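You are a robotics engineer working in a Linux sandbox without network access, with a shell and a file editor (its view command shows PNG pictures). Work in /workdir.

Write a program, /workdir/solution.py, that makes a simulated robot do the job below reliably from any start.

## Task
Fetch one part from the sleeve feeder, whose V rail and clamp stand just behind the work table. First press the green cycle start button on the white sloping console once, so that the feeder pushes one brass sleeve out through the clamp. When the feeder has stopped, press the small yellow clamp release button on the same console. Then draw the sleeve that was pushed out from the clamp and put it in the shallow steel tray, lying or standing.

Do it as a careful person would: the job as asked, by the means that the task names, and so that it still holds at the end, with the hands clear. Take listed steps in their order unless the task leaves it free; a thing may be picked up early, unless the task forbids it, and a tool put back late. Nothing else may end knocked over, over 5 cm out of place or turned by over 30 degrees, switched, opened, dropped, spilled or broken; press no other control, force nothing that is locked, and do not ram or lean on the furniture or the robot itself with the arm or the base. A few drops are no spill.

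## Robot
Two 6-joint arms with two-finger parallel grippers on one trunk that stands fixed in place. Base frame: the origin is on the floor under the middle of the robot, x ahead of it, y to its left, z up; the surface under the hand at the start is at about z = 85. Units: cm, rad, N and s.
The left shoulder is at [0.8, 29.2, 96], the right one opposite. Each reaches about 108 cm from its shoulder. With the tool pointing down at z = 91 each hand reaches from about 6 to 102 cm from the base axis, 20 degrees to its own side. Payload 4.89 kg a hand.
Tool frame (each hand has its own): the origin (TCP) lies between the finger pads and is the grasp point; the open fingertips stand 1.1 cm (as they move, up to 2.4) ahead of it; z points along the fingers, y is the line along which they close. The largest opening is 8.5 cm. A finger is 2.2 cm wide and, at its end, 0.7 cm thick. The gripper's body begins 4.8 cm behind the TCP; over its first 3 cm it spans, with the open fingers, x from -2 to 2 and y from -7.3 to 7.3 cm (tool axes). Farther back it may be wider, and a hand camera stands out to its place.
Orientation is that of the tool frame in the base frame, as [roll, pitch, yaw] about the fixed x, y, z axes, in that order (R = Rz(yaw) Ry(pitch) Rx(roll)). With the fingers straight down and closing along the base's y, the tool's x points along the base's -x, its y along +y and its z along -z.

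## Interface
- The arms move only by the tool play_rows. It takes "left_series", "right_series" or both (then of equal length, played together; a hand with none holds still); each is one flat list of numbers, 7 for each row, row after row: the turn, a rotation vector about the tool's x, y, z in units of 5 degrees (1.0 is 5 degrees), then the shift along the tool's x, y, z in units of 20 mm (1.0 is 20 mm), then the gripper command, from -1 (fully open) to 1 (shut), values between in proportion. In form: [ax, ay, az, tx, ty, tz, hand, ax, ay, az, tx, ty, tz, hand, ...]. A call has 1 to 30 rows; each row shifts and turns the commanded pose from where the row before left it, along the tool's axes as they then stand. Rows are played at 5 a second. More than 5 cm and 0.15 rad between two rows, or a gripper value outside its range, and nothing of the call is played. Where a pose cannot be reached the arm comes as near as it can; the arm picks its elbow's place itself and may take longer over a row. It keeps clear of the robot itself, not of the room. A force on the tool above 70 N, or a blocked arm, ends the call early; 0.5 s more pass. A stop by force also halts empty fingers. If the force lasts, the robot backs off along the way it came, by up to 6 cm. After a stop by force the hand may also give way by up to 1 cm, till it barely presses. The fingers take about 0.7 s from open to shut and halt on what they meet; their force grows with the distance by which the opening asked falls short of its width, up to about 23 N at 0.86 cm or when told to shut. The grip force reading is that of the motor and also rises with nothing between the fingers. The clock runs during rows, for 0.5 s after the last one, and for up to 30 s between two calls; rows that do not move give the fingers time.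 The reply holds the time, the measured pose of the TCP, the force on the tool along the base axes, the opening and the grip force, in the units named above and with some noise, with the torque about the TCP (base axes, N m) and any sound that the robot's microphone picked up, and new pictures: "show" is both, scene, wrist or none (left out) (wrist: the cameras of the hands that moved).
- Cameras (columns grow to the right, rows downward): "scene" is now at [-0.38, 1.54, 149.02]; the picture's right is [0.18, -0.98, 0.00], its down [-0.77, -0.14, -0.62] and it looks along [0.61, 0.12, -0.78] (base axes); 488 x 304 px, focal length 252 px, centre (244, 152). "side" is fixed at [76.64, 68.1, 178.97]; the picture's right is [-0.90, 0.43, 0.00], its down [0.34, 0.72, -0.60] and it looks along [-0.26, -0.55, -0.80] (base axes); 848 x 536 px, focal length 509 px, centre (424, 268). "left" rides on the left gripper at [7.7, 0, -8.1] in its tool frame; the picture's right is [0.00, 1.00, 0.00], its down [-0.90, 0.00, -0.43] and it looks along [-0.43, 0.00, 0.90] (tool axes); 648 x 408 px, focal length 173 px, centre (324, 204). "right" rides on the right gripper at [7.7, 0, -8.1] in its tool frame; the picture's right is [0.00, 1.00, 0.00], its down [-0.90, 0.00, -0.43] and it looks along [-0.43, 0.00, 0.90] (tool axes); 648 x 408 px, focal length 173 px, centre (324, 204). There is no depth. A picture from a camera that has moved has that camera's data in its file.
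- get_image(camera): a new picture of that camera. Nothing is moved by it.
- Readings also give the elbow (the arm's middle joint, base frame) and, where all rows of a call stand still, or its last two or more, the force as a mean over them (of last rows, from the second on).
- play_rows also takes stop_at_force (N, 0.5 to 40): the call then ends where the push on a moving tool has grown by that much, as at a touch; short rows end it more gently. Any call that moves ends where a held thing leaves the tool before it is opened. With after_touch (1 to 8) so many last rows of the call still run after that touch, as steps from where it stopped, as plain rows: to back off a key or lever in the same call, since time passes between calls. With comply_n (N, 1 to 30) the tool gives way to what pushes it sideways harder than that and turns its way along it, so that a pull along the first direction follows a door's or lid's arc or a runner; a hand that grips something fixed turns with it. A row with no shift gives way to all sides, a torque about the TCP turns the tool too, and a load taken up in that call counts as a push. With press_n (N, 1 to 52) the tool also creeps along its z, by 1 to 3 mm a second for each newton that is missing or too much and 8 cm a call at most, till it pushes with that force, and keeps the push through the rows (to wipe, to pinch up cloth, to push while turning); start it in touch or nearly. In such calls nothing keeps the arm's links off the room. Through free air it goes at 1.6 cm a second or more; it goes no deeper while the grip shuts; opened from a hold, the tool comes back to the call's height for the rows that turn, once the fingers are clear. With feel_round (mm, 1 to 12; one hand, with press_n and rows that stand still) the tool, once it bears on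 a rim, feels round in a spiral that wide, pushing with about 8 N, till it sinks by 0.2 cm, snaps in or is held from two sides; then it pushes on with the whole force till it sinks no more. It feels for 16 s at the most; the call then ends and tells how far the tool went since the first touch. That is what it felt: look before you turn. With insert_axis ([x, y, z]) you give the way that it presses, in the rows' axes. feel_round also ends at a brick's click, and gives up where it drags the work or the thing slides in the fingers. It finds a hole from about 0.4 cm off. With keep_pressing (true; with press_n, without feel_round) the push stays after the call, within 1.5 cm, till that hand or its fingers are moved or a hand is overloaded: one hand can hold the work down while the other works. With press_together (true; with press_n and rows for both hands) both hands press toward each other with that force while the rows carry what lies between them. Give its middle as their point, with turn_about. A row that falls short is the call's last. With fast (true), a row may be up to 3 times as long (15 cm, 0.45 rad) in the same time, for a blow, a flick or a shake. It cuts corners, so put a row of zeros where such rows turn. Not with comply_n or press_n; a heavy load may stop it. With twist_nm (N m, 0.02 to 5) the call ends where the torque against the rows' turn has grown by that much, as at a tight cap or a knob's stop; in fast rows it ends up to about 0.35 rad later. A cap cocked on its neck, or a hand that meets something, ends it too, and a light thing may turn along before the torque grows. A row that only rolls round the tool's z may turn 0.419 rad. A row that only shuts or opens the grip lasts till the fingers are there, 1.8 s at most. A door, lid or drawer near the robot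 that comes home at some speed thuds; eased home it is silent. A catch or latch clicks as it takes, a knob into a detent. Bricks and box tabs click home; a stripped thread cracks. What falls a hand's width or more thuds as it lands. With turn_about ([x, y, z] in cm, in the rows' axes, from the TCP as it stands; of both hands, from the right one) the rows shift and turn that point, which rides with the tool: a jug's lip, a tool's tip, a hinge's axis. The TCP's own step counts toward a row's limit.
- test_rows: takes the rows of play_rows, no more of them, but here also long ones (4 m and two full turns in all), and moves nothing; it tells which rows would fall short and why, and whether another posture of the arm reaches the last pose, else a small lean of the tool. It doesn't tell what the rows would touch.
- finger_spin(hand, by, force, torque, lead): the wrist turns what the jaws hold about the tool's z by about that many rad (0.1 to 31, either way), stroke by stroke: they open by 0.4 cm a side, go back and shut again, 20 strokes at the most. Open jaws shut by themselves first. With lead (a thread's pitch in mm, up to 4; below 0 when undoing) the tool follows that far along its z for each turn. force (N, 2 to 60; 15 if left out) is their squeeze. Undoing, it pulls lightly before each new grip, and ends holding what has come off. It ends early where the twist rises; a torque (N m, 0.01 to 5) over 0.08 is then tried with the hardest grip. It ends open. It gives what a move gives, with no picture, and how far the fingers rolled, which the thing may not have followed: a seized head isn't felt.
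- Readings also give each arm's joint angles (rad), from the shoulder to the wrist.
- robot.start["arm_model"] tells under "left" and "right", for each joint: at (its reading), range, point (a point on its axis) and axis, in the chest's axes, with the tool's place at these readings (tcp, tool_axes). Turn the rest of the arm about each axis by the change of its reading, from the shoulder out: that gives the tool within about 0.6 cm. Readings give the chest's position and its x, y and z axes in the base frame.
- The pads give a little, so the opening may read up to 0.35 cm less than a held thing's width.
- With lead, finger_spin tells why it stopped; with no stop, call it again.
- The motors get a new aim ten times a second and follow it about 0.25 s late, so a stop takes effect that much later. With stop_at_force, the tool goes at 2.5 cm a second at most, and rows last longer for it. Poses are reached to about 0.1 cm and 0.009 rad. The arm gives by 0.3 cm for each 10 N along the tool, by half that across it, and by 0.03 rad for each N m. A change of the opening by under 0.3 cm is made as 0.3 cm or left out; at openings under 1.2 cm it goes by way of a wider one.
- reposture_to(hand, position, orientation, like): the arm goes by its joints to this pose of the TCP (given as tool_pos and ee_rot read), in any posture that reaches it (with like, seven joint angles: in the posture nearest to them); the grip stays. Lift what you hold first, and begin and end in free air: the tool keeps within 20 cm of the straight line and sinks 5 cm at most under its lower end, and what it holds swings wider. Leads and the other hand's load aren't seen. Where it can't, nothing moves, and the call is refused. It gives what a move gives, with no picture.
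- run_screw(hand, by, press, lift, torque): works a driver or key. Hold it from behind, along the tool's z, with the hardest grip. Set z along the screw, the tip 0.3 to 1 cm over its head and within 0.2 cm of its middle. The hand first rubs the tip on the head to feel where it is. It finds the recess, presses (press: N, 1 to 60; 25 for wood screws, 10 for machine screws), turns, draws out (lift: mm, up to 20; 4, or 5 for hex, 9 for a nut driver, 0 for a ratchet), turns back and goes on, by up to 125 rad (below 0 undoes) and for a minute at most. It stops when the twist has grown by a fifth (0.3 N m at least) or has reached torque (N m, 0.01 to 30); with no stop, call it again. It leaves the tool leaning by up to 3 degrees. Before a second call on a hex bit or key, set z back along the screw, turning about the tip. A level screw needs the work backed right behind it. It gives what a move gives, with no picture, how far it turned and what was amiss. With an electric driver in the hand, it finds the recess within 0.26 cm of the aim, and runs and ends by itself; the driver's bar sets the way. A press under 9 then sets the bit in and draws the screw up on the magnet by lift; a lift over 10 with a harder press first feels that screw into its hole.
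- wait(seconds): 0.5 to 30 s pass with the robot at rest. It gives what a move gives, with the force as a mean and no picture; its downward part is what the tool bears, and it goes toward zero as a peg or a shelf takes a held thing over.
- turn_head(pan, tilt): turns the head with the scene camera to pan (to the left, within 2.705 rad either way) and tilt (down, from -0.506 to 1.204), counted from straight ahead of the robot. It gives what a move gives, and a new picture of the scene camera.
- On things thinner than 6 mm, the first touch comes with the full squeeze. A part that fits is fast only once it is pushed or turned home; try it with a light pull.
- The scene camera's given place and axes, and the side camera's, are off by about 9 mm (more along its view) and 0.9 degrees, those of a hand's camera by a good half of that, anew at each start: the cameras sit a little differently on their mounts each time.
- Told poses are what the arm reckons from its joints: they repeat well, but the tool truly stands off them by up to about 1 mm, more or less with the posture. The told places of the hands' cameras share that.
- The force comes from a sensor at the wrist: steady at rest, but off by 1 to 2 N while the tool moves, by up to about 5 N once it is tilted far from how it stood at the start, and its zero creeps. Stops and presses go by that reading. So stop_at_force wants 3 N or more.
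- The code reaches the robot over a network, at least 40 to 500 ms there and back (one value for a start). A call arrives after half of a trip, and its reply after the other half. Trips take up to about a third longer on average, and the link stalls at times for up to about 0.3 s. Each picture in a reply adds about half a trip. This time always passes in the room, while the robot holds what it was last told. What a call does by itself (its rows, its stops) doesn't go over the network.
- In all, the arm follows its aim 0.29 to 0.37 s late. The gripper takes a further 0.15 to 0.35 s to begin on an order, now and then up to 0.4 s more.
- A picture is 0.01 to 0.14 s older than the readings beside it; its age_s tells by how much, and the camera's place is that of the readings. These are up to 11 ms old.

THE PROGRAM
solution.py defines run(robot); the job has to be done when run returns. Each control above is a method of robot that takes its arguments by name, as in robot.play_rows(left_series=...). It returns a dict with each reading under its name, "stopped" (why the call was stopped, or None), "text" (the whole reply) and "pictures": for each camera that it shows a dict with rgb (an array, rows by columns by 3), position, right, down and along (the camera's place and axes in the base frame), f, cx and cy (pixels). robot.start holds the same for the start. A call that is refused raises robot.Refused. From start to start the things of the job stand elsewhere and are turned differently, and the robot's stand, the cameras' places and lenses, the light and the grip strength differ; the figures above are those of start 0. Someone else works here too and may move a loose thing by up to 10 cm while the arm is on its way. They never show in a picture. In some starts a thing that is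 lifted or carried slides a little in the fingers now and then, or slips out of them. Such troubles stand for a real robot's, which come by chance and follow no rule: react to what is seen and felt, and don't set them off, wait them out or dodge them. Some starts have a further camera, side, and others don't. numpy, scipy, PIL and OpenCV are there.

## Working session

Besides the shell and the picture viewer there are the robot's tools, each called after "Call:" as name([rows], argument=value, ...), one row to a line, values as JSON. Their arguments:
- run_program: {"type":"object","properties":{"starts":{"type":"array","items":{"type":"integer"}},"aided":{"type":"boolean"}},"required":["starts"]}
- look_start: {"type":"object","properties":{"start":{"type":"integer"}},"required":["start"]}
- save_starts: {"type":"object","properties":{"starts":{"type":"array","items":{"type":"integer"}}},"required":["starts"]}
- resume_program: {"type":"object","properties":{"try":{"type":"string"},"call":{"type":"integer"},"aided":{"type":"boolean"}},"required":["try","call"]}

Start 0 reads:
clock: 0.0
left_tool_pos: [35.62, 15.49, 127.14]
left_ee_rot: [3.141, 0.0, 3.142]
left_contact_force: [0.0, 0.0, 0.0]
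left_torque: [0.0, 0.0, 0.0]
left_width: 8.53
left_grasp_force: 0.1
left_joint angles: [0.386, -0.22, 0.0, 1.429, 1.21, 1.571, 0.386]
left_elbow: [-2.89, 44.82, 137.51]
right_tool_pos: [36.89, -11.99, 127.91]
right_ee_rot: [3.141, 0.0, -3.141]
right_contact_force: [0.0, 0.0, 0.0]
right_torque: [0.0, 0.0, 0.0]
right_width: 8.53
right_grasp_force: 0.1
right_joint angles: [0.456, -0.134, 0.0, 1.339, 1.206, 1.571, 0.456]
right_elbow: [0.61, -43.88, 138.09]
chest position: [0.02, -0.01, 95.99]
chest axes: [[1.0, -0.0002, 0.0], [0.0002, 1.0, 0.0], [0.0, 0.0, 1.0]]
head pan, tilt: [0.185, 0.897]
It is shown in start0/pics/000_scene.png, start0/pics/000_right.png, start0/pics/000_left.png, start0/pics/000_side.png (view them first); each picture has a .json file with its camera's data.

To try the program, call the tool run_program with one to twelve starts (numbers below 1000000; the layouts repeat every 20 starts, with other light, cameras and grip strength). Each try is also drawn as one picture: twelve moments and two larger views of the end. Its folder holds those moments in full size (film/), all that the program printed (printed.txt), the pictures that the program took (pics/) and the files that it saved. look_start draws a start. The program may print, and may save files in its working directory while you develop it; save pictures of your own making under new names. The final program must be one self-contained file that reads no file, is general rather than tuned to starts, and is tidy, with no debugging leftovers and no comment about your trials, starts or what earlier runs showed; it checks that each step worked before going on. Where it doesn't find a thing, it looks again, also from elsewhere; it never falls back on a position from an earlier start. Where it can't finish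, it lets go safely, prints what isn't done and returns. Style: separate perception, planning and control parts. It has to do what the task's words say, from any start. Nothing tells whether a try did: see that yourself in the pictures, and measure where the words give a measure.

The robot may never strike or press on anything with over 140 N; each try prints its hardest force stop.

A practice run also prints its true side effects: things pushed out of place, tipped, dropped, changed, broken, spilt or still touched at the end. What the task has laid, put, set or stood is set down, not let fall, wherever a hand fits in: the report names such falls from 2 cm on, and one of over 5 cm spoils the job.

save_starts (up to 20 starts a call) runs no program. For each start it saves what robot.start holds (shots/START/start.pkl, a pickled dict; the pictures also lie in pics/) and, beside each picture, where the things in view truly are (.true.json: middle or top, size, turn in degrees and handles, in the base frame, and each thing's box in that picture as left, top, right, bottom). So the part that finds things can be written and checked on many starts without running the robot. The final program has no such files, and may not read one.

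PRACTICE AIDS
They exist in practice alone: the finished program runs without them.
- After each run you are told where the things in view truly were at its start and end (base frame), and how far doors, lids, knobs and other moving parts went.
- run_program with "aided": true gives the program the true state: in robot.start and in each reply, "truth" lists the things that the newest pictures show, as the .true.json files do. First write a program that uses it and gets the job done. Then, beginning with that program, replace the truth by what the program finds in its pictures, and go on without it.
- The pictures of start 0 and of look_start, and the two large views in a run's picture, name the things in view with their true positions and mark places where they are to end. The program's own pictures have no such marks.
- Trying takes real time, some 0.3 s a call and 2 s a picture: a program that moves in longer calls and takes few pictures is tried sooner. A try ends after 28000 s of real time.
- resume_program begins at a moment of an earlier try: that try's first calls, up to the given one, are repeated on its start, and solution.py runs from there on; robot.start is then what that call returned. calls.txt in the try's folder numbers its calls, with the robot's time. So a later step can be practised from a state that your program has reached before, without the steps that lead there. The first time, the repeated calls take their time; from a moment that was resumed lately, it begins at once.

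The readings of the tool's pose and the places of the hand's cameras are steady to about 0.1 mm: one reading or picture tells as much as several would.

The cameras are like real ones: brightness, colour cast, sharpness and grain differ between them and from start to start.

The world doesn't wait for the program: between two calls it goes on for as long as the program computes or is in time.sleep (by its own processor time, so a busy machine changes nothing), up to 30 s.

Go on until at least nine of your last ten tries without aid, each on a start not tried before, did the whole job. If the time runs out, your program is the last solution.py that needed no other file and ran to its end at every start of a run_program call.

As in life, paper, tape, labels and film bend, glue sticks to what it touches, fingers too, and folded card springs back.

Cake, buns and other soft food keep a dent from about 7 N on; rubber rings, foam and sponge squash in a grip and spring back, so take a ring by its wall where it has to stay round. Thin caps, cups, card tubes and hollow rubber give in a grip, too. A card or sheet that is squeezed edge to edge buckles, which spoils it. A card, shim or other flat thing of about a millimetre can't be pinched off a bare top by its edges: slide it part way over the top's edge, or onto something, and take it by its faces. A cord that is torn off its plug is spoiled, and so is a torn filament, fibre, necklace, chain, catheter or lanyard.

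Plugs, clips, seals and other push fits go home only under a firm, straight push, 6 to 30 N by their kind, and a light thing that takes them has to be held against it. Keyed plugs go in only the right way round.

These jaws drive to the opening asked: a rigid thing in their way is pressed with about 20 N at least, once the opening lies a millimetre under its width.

```bash
cd /workdir; ls -laR . | head -50; cat start0/pics/*.json; nproc; python3 -c "import cv2, scipy, numpy; print(cv2.__version__, scipy.__version__, numpy.__version__)"
```

```text
.:
total 16
drwxr-xr-x  4 agent agent 4096 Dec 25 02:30 .
drwxr-xr-x 22 root  root  4096 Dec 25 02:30 ..
drwxr-xr-x  2 agent agent 4096 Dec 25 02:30 pics
drwxr-xr-x  3 agent agent 4096 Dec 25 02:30 start0

./pics:
total 8
drwxr-xr-x 2 agent agent 4096 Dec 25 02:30 .
drwxr-xr-x 4 agent agent 4096 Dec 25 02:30 ..

./start0:
total 12
drwxr-xr-x 3 agent agent 4096 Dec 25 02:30 .
drwxr-xr-x 4 agent agent 4096 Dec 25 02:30 ..
drwxr-xr-x 2 agent agent 4096 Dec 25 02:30 pics

./start0/pics:
total 1596
drwxr-xr-x 2 agent agent   4096 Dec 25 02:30 .
drwxr-xr-x 3 agent agent   4096 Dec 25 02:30 ..
-rw-r--r-- 1 agent agent    194 Jan  1  1970 000_left.json
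-rw-r--r-- 1 agent agent 388549 Jan  1  1970 000_left.png
-rw-r--r-- 1 agent agent    192 Jan  1  1970 000_right.json
-rw-r--r-- 1 agent agent 373098 Jan  1  1970 000_right.png
-rw-r--r-- 1 agent agent    193 Jan  1  1970 000_scene.json
-rw-r--r-- 1 agent agent 225191 Jan  1  1970 000_scene.png
-rw-r--r-- 1 agent agent    194 Jan  1  1970 000_side.json
-rw-r--r-- 1 agent agent 616032 Jan  1  1970 000_side.png
{"position": [27.92, 15.5, 135.32], "right": [-0.0005, 1.0, -0.0018], "down": [0.9025, 0.0011, 0.4308], "along": [0.4308, -0.0014, -0.9025], "f": 172.9, "cx": 324.0, "cy": 204.0, "age_s": 0.034}{"position": [29.23, -11.99, 136.07], "right": [-0.0, 1.0, -0.0011], "down": [0.9023, 0.0004, 0.4311], "along": [0.4311, -0.001, -0.9023], "f": 172.9, "cx": 324.0, "cy": 204.0, "age_s": 0.019}{"position": [-0.38, 1.54, 149.02], "right": [0.1846, -0.9828, 0.0], "down": [-0.7685, -0.1444, -0.6233], "along": [0.6126, 0.1151, -0.782], "f": 252.2, "cx": 244.0, "cy": 152.0, "age_s": 0.04}{"position": [76.64, 68.1, 178.97], "right": [-0.9045, 0.4264, 0.0], "down": [0.3399, 0.721, -0.6038], "along": [-0.2575, -0.5462, -0.7971], "f": 509.2, "cx": 424.0, "cy": 268.0, "age_s": 0.114}2
4.12.0 1.16.1 2.3.5
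```

View /workdir/start0/pics/000_scene.png

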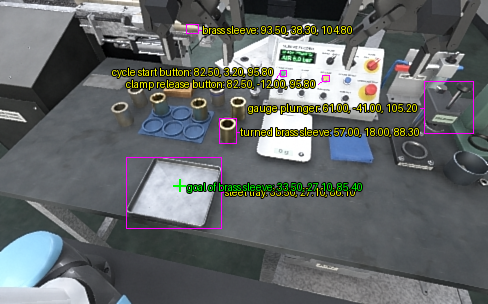

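View /workdir/start0/pics/000_right.png

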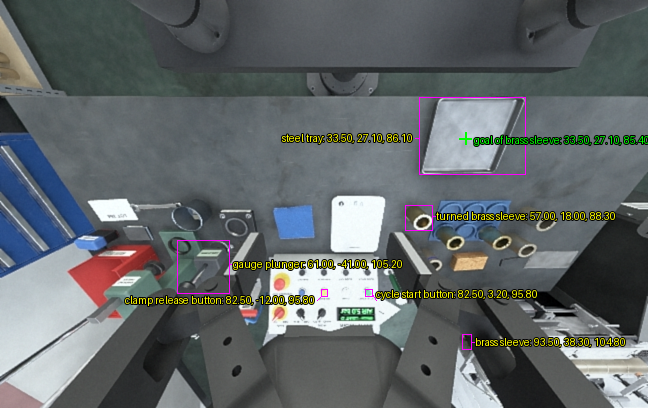

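View /workdir/start0/pics/000_left.png

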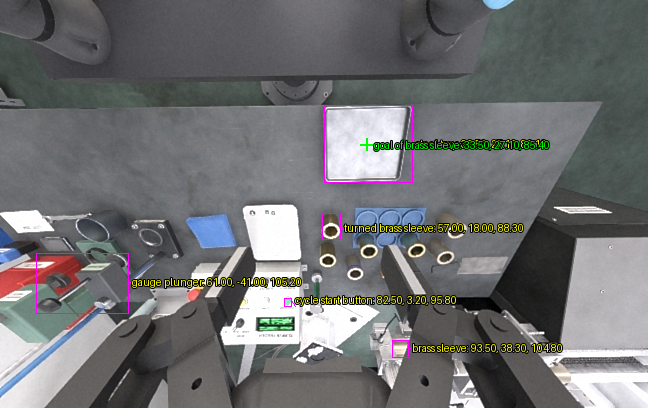

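View /workdir/start0/pics/000_side.png

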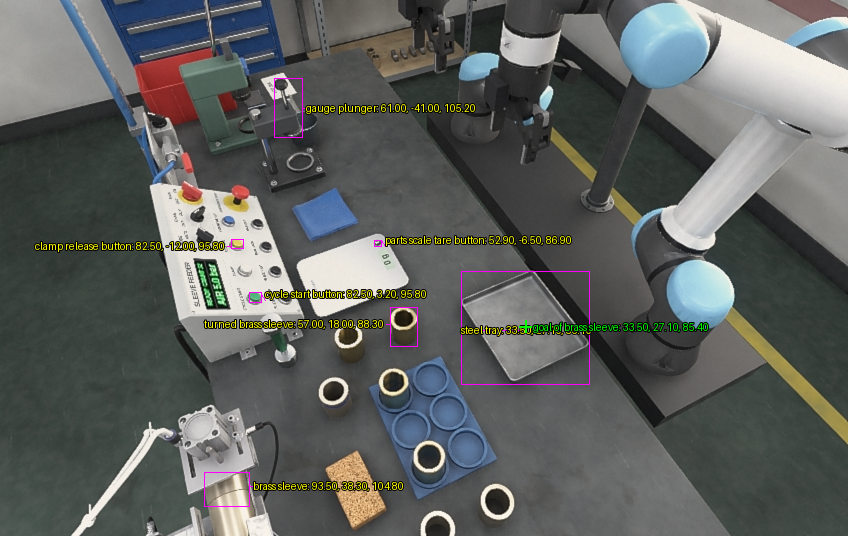

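Call:
save_starts(starts=[0,1,2,3,4,5,6,7,8,9,10,11,12,13,14,15,16,17,18,19])

```text
shots/0: start.pkl, pics/000_scene.true.json, pics/000_right.true.json, pics/000_left.true.json, pics/000_side.true.json
shots/1: start.pkl, pics/000_scene.true.json, pics/000_right.true.json, pics/000_left.true.json, pics/000_side.true.json
shots/2: start.pkl, pics/000_scene.true.json, pics/000_right.true.json, pics/000_left.true.json, pics/000_side.true.json
shots/3: start.pkl, pics/000_scene.true.json, pics/000_right.true.json, pics/000_left.true.json, pics/000_side.true.json
shots/4: start.pkl, pics/000_scene.true.json, pics/000_right.true.json, pics/000_left.true.json, pics/000_side.true.json
shots/5: start.pkl, pics/000_scene.true.json, pics/000_right.true.json, pics/000_left.true.json, pics/000_side.true.json
shots/6: start.pkl, pics/000_scene.true.json, pics/000_right.true.json, pics/000_left.true.json, pics/000_side.true.json
shots/7: start.pkl, pics/000_scene.true.json, pics/000_right.true.json, pics/000_left.true.json, pics/000_side.true.json
shots/8: start.pkl, pics/000_scene.true.json, pics/000_right.true.json, pics/000_left.true.json, pics/000_side.true.json
shots/9: start.pkl, pics/000_scene.true.json, pics/000_right.true.json, pics/000_left.true.json, pics/000_side.true.json
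shots/10: start.pkl, pics/000_scene.true.json, pics/000_right.true.json, pics/000_left.true.json, pics/000_side.true.json
shots/11: start.pkl, pics/000_scene.true.json, pics/000_right.true.json, pics/000_left.true.json, pics/000_side.true.json
shots/12: start.pkl, pics/000_scene.true.json, pics/000_right.true.json, pics/000_left.true.json, pics/000_side.true.json
shots/13: start.pkl, pics/000_scene.true.json, pics/000_right.true.json, pics/000_left.true.json, pics/000_side.true.json
shots/14: start.pkl, pics/000_scene.true.json, pics/000_right.true.json, pics/000_left.true.json, pics/000_side.true.json
shots/15: start.pkl, pics/000_scene.true.json, pics/000_right.true.json, pics/000_left.true.json, pics/000_side.true.json
shots/16: start.pkl, pics/000_scene.true.json, pics/000_right.true.json, pics/000_left.true.json, pics/000_side.true.json
shots/17: start.pkl, pics/000_scene.true.json, pics/000_right.true.json, pics/000_left.true.json, pics/000_side.true.json
shots/18: start.pkl, pics/000_scene.true.json, pics/000_right.true.json, pics/000_left.true.json, pics/000_side.true.json
shots/19: start.pkl, pics/000_scene.true.json, pics/000_right.true.json, pics/000_left.true.json, pics/000_side.true.json
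```

```bash
cd /workdir; ls shots/0 shots/0/pics; cat shots/0/pics/000_side.true.json; echo; python3 -c "
import pickle
d=pickle.load(open('shots/0/start.pkl','rb'))
for k,v in d.items():
    if k=='pictures':
        for c,p in v.items(): print(c,{a:(b if a!='rgb' else b.shape) for a,b in p.items()})
    else: print(k,':',v)
"
```

```text
shots/0:
pics
start.pkl

shots/0/pics:
000_left.json
000_left.png
000_left.true.json
000_right.json
000_right.png
000_right.true.json
000_scene.json
000_scene.png
000_scene.true.json
000_side.json
000_side.png
000_side.true.json
{"time_s": 0.0, "things": [{"name": "cycle start button", "centre": [82.5, 3.2, 95.8], "handles": [[82.2, 3.2, 96.3]], "moves": "slides", "axis": [0.54, 0.0, -0.84], "now": -0.0, "shut_open": [0.0, 0.4], "box": [249, 292, 261, 302]}, {"name": "clamp release button", "centre": [82.5, -12.0, 95.8], "handles": [[82.2, -12.0, 96.3]], "moves": "slides", "axis": [0.54, 0.0, -0.84], "now": -0.0, "shut_open": [0.0, 0.4], "box": [231, 239, 243, 248]}, {"name": "brass sleeve", "centre": [93.5, 38.3, 104.8], "size": [5.3, 5.3, 6.7], "yaw": 180.0, "tilt": 90, "foot_top_z": [102.1, 107.5], "box": [204, 472, 249, 506]}, {"name": "blank tray", "top": [33.5, 27.1, 85.4], "size": [20.9, 18.4], "yaw": 91.0}, {"name": "steel tray", "centre": [33.5, 27.1, 86.1], "size": [21.5, 19.0, 2.2], "yaw": 91.0, "tilt": 0, "foot_top_z": [85.0, 87.2], "box": [461, 271, 589, 384]}, {"name": "gauge plunger", "centre": [61.0, -41.0, 105.2], "handles": [[61.0, -41.0, 112.1]], "moves": "slides", "axis": [0.0, 0.0, -1.0], "now": -0.0, "shut_open": [0.0, 5.2], "box": [274, 78, 302, 137]}, {"name": "parts scale tare button", "centre": [52.9, -6.5, 86.9], "handles": [[52.9, -6.5, 87.1]], "moves": "slides", "axis": [0.0, 0.0, -1.0], "now": -0.0, "shut_open":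 [0.0, 0.2], "box": [374, 240, 381, 246]}, {"name": "turned brass sleeve", "centre": [57.0, 18.0, 88.3], "size": [5.3, 5.3, 6.7], "yaw": 20.0, "tilt": 0, "foot_top_z": [85.0, 91.7], "box": [390, 307, 417, 346]}]}
stopped : None
text : clock: 0.0
left_tool_pos: [35.62, 15.49, 127.14]
left_ee_rot: [3.141, 0.0, 3.142]
left_contact_force: [0.0, 0.0, 0.0]
left_torque: [0.0, 0.0, 0.0]
left_width: 8.53
left_grasp_force: 0.1
left_joint angles: [0.386, -0.22, 0.0, 1.429, 1.21, 1.571, 0.386]
left_elbow: [-2.89, 44.82, 137.51]
right_tool_pos: [36.89, -11.99, 127.91]
right_ee_rot: [3.141, 0.0, -3.141]
right_contact_force: [0.0, 0.0, 0.0]
right_torque: [0.0, 0.0, 0.0]
right_width: 8.53
right_grasp_force: 0.1
right_joint angles: [0.456, -0.134, 0.0, 1.339, 1.206, 1.571, 0.456]
right_elbow: [0.61, -43.88, 138.09]
chest position: [0.02, -0.01, 95.99]
chest axes: [[1.0, -0.0002, 0.0], [0.0002, 1.0, 0.0], [0.0, 0.0, 1.0]]
head pan, tilt: [0.185, 0.897]
clock : 0.0
left_tool_pos : [35.62, 15.49, 127.14]
left_ee_rot : [3.141, 0.0, 3.142]
left_contact_force : [0.0, 0.0, 0.0]
left_torque : [0.0, 0.0, 0.0]
left_width : 8.53
left_grasp_force : 0.1
left_joint angles : [0.386, -0.22, 0.0, 1.429, 1.21, 1.571, 0.386]
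left_elbow : [-2.89, 44.82, 137.51]
right_tool_pos : [36.89, -11.99, 127.91]
right_ee_rot : [3.141, 0.0, -3.141]
right_contact_force : [0.0, 0.0, 0.0]
right_torque : [0.0, 0.0, 0.0]
right_width : 8.53
right_grasp_force : 0.1
right_joint angles : [0.456, -0.134, 0.0, 1.339, 1.206, 1.571, 0.456]
right_elbow : [0.61, -43.88, 138.09]
chest position : [0.02, -0.01, 95.99]
chest axes : [[1.0, -0.0002, 0.0], [0.0002, 1.0, 0.0], [0.0, 0.0, 1.0]]
head pan, tilt : [0.185, 0.897]
scene {'position': array([ -0.38,   1.54, 149.02]), 'right': array([ 0.1846, -0.9828,  0.    ]), 'down': array([-0.7685, -0.1444, -0.6233]), 'along': array([ 0.6126,  0.1151, -0.782 ]), 'f': 252.2, 'cx': 244.0, 'cy': 152.0, 'age_s': 0.04, 'rgb': (304, 488, 3)}
right {'position': array([ 29.23, -11.99, 136.07]), 'right': array([-0.    ,  1.    , -0.0011]), 'down': array([9.023e-01, 4.000e-04, 4.311e-01]), 'along': array([ 0.4311, -0.001 , -0.9023]), 'f': 172.9, 'cx': 324.0, 'cy': 204.0, 'age_s': 0.019, 'rgb': (408, 648, 3)}
left {'position': array([ 27.92,  15.5 , 135.32]), 'right': array([-5.0e-04,  1.0e+00, -1.8e-03]), 'down': array([0.9025, 0.0011, 0.4308]), 'along': array([ 0.4308, -0.0014, -0.9025]), 'f': 172.9, 'cx': 324.0, 'cy': 204.0, 'age_s': 0.034, 'rgb': (408, 648, 3)}
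side {'position': array([ 76.64,  68.1 , 178.97]), 'right': array([-0.9045,  0.4264,  0.    ]), 'down': array([ 0.3399,  0.721 , -0.6038]), 'along': array([-0.2575, -0.5462, -0.7971]), 'f': 509.2, 'cx': 424.0, 'cy': 268.0, 'age_s': 0.114, 'rgb': (536, 848, 3)}
arm_model : {'left': {'at': [0.38589, -0.22009, 0.0, 1.42977, 1.20969, 1.57045, 0.38607], 'range': [[-2.96706, 2.96706], [-1.65806, 1.95477], [0.0, 0.0], [0.03491, 2.86234], [-1.15192, 4.76475], [-2.96706, 2.96706], [-3.05433, 3.05433]], 'point': [[6.0, 42.0, 0.0], [0.81, 29.22, 0.0], [0.81, 29.22, 0.0], [-2.86, 44.85, 41.47], [31.11, 31.04, 55.33], [26.33, 19.28, 55.33], [35.6, 15.51, 45.33]], 'axis': [[0.0, 0.0, -1.0], [0.3764, 0.9264, 0.0], [0.0, 0.0, 0.0], [0.3764, 0.9264, 0.0], [-0.3764, -0.9264, 0.0], [0.9264, -0.3764, 0.0002], [-0.0001, 0.0004, 1.0]], 'slides': [False, False, False, False, False, False, False], 'tcp': [35.6, 15.5, 31.13], 'tool_axes': [[-1.0, -0.0001, -0.0001], [-0.0001, 1.0, -0.0004], [0.0001, -0.0004, -1.0]]}, 'right': {'at': [0.45466, -0.13387, 0.0, 1.33937, 1.20567, 1.5708, 0.45483], 'range': [[-2.96706, 2.96706], [-1.65806, 1.95477], [0.0, 0.0], [0.03491, 2.86234], [-1.15192, 4.76475], [-2.96706, 2.96706], [-3.05433, 3.05433]], 'point': [[6.0, -42.0, 0.0], [-0.06, -29.6, 0.0], [-0.06, -29.6, 0.0], [0.59, -43.86, 42.12], [33.49, -27.78, 56.13], [27.91, -16.37, 56.13], [36.89, -11.98, 46.13]], 'axis': [[0.0, 0.0, 1.0], [-0.4392, 0.8984, 0.0], [0.0, 0.0, 0.0], [-0.4392, 0.8984, 0.0], [0.4392, -0.8984, 0.0], [-0.8984, -0.4392, -0.0003], [0.0002, 0.0002, -1.0]], 'slides': [False, False, False, False, False, False, False], 'tcp': [36.9, -11.98, 31.93], 'tool_axes': [[-1.0, 0.0002, -0.0002], [0.0002, 1.0, 0.0002], [0.0002, 0.0002, -1.0]]}}
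```

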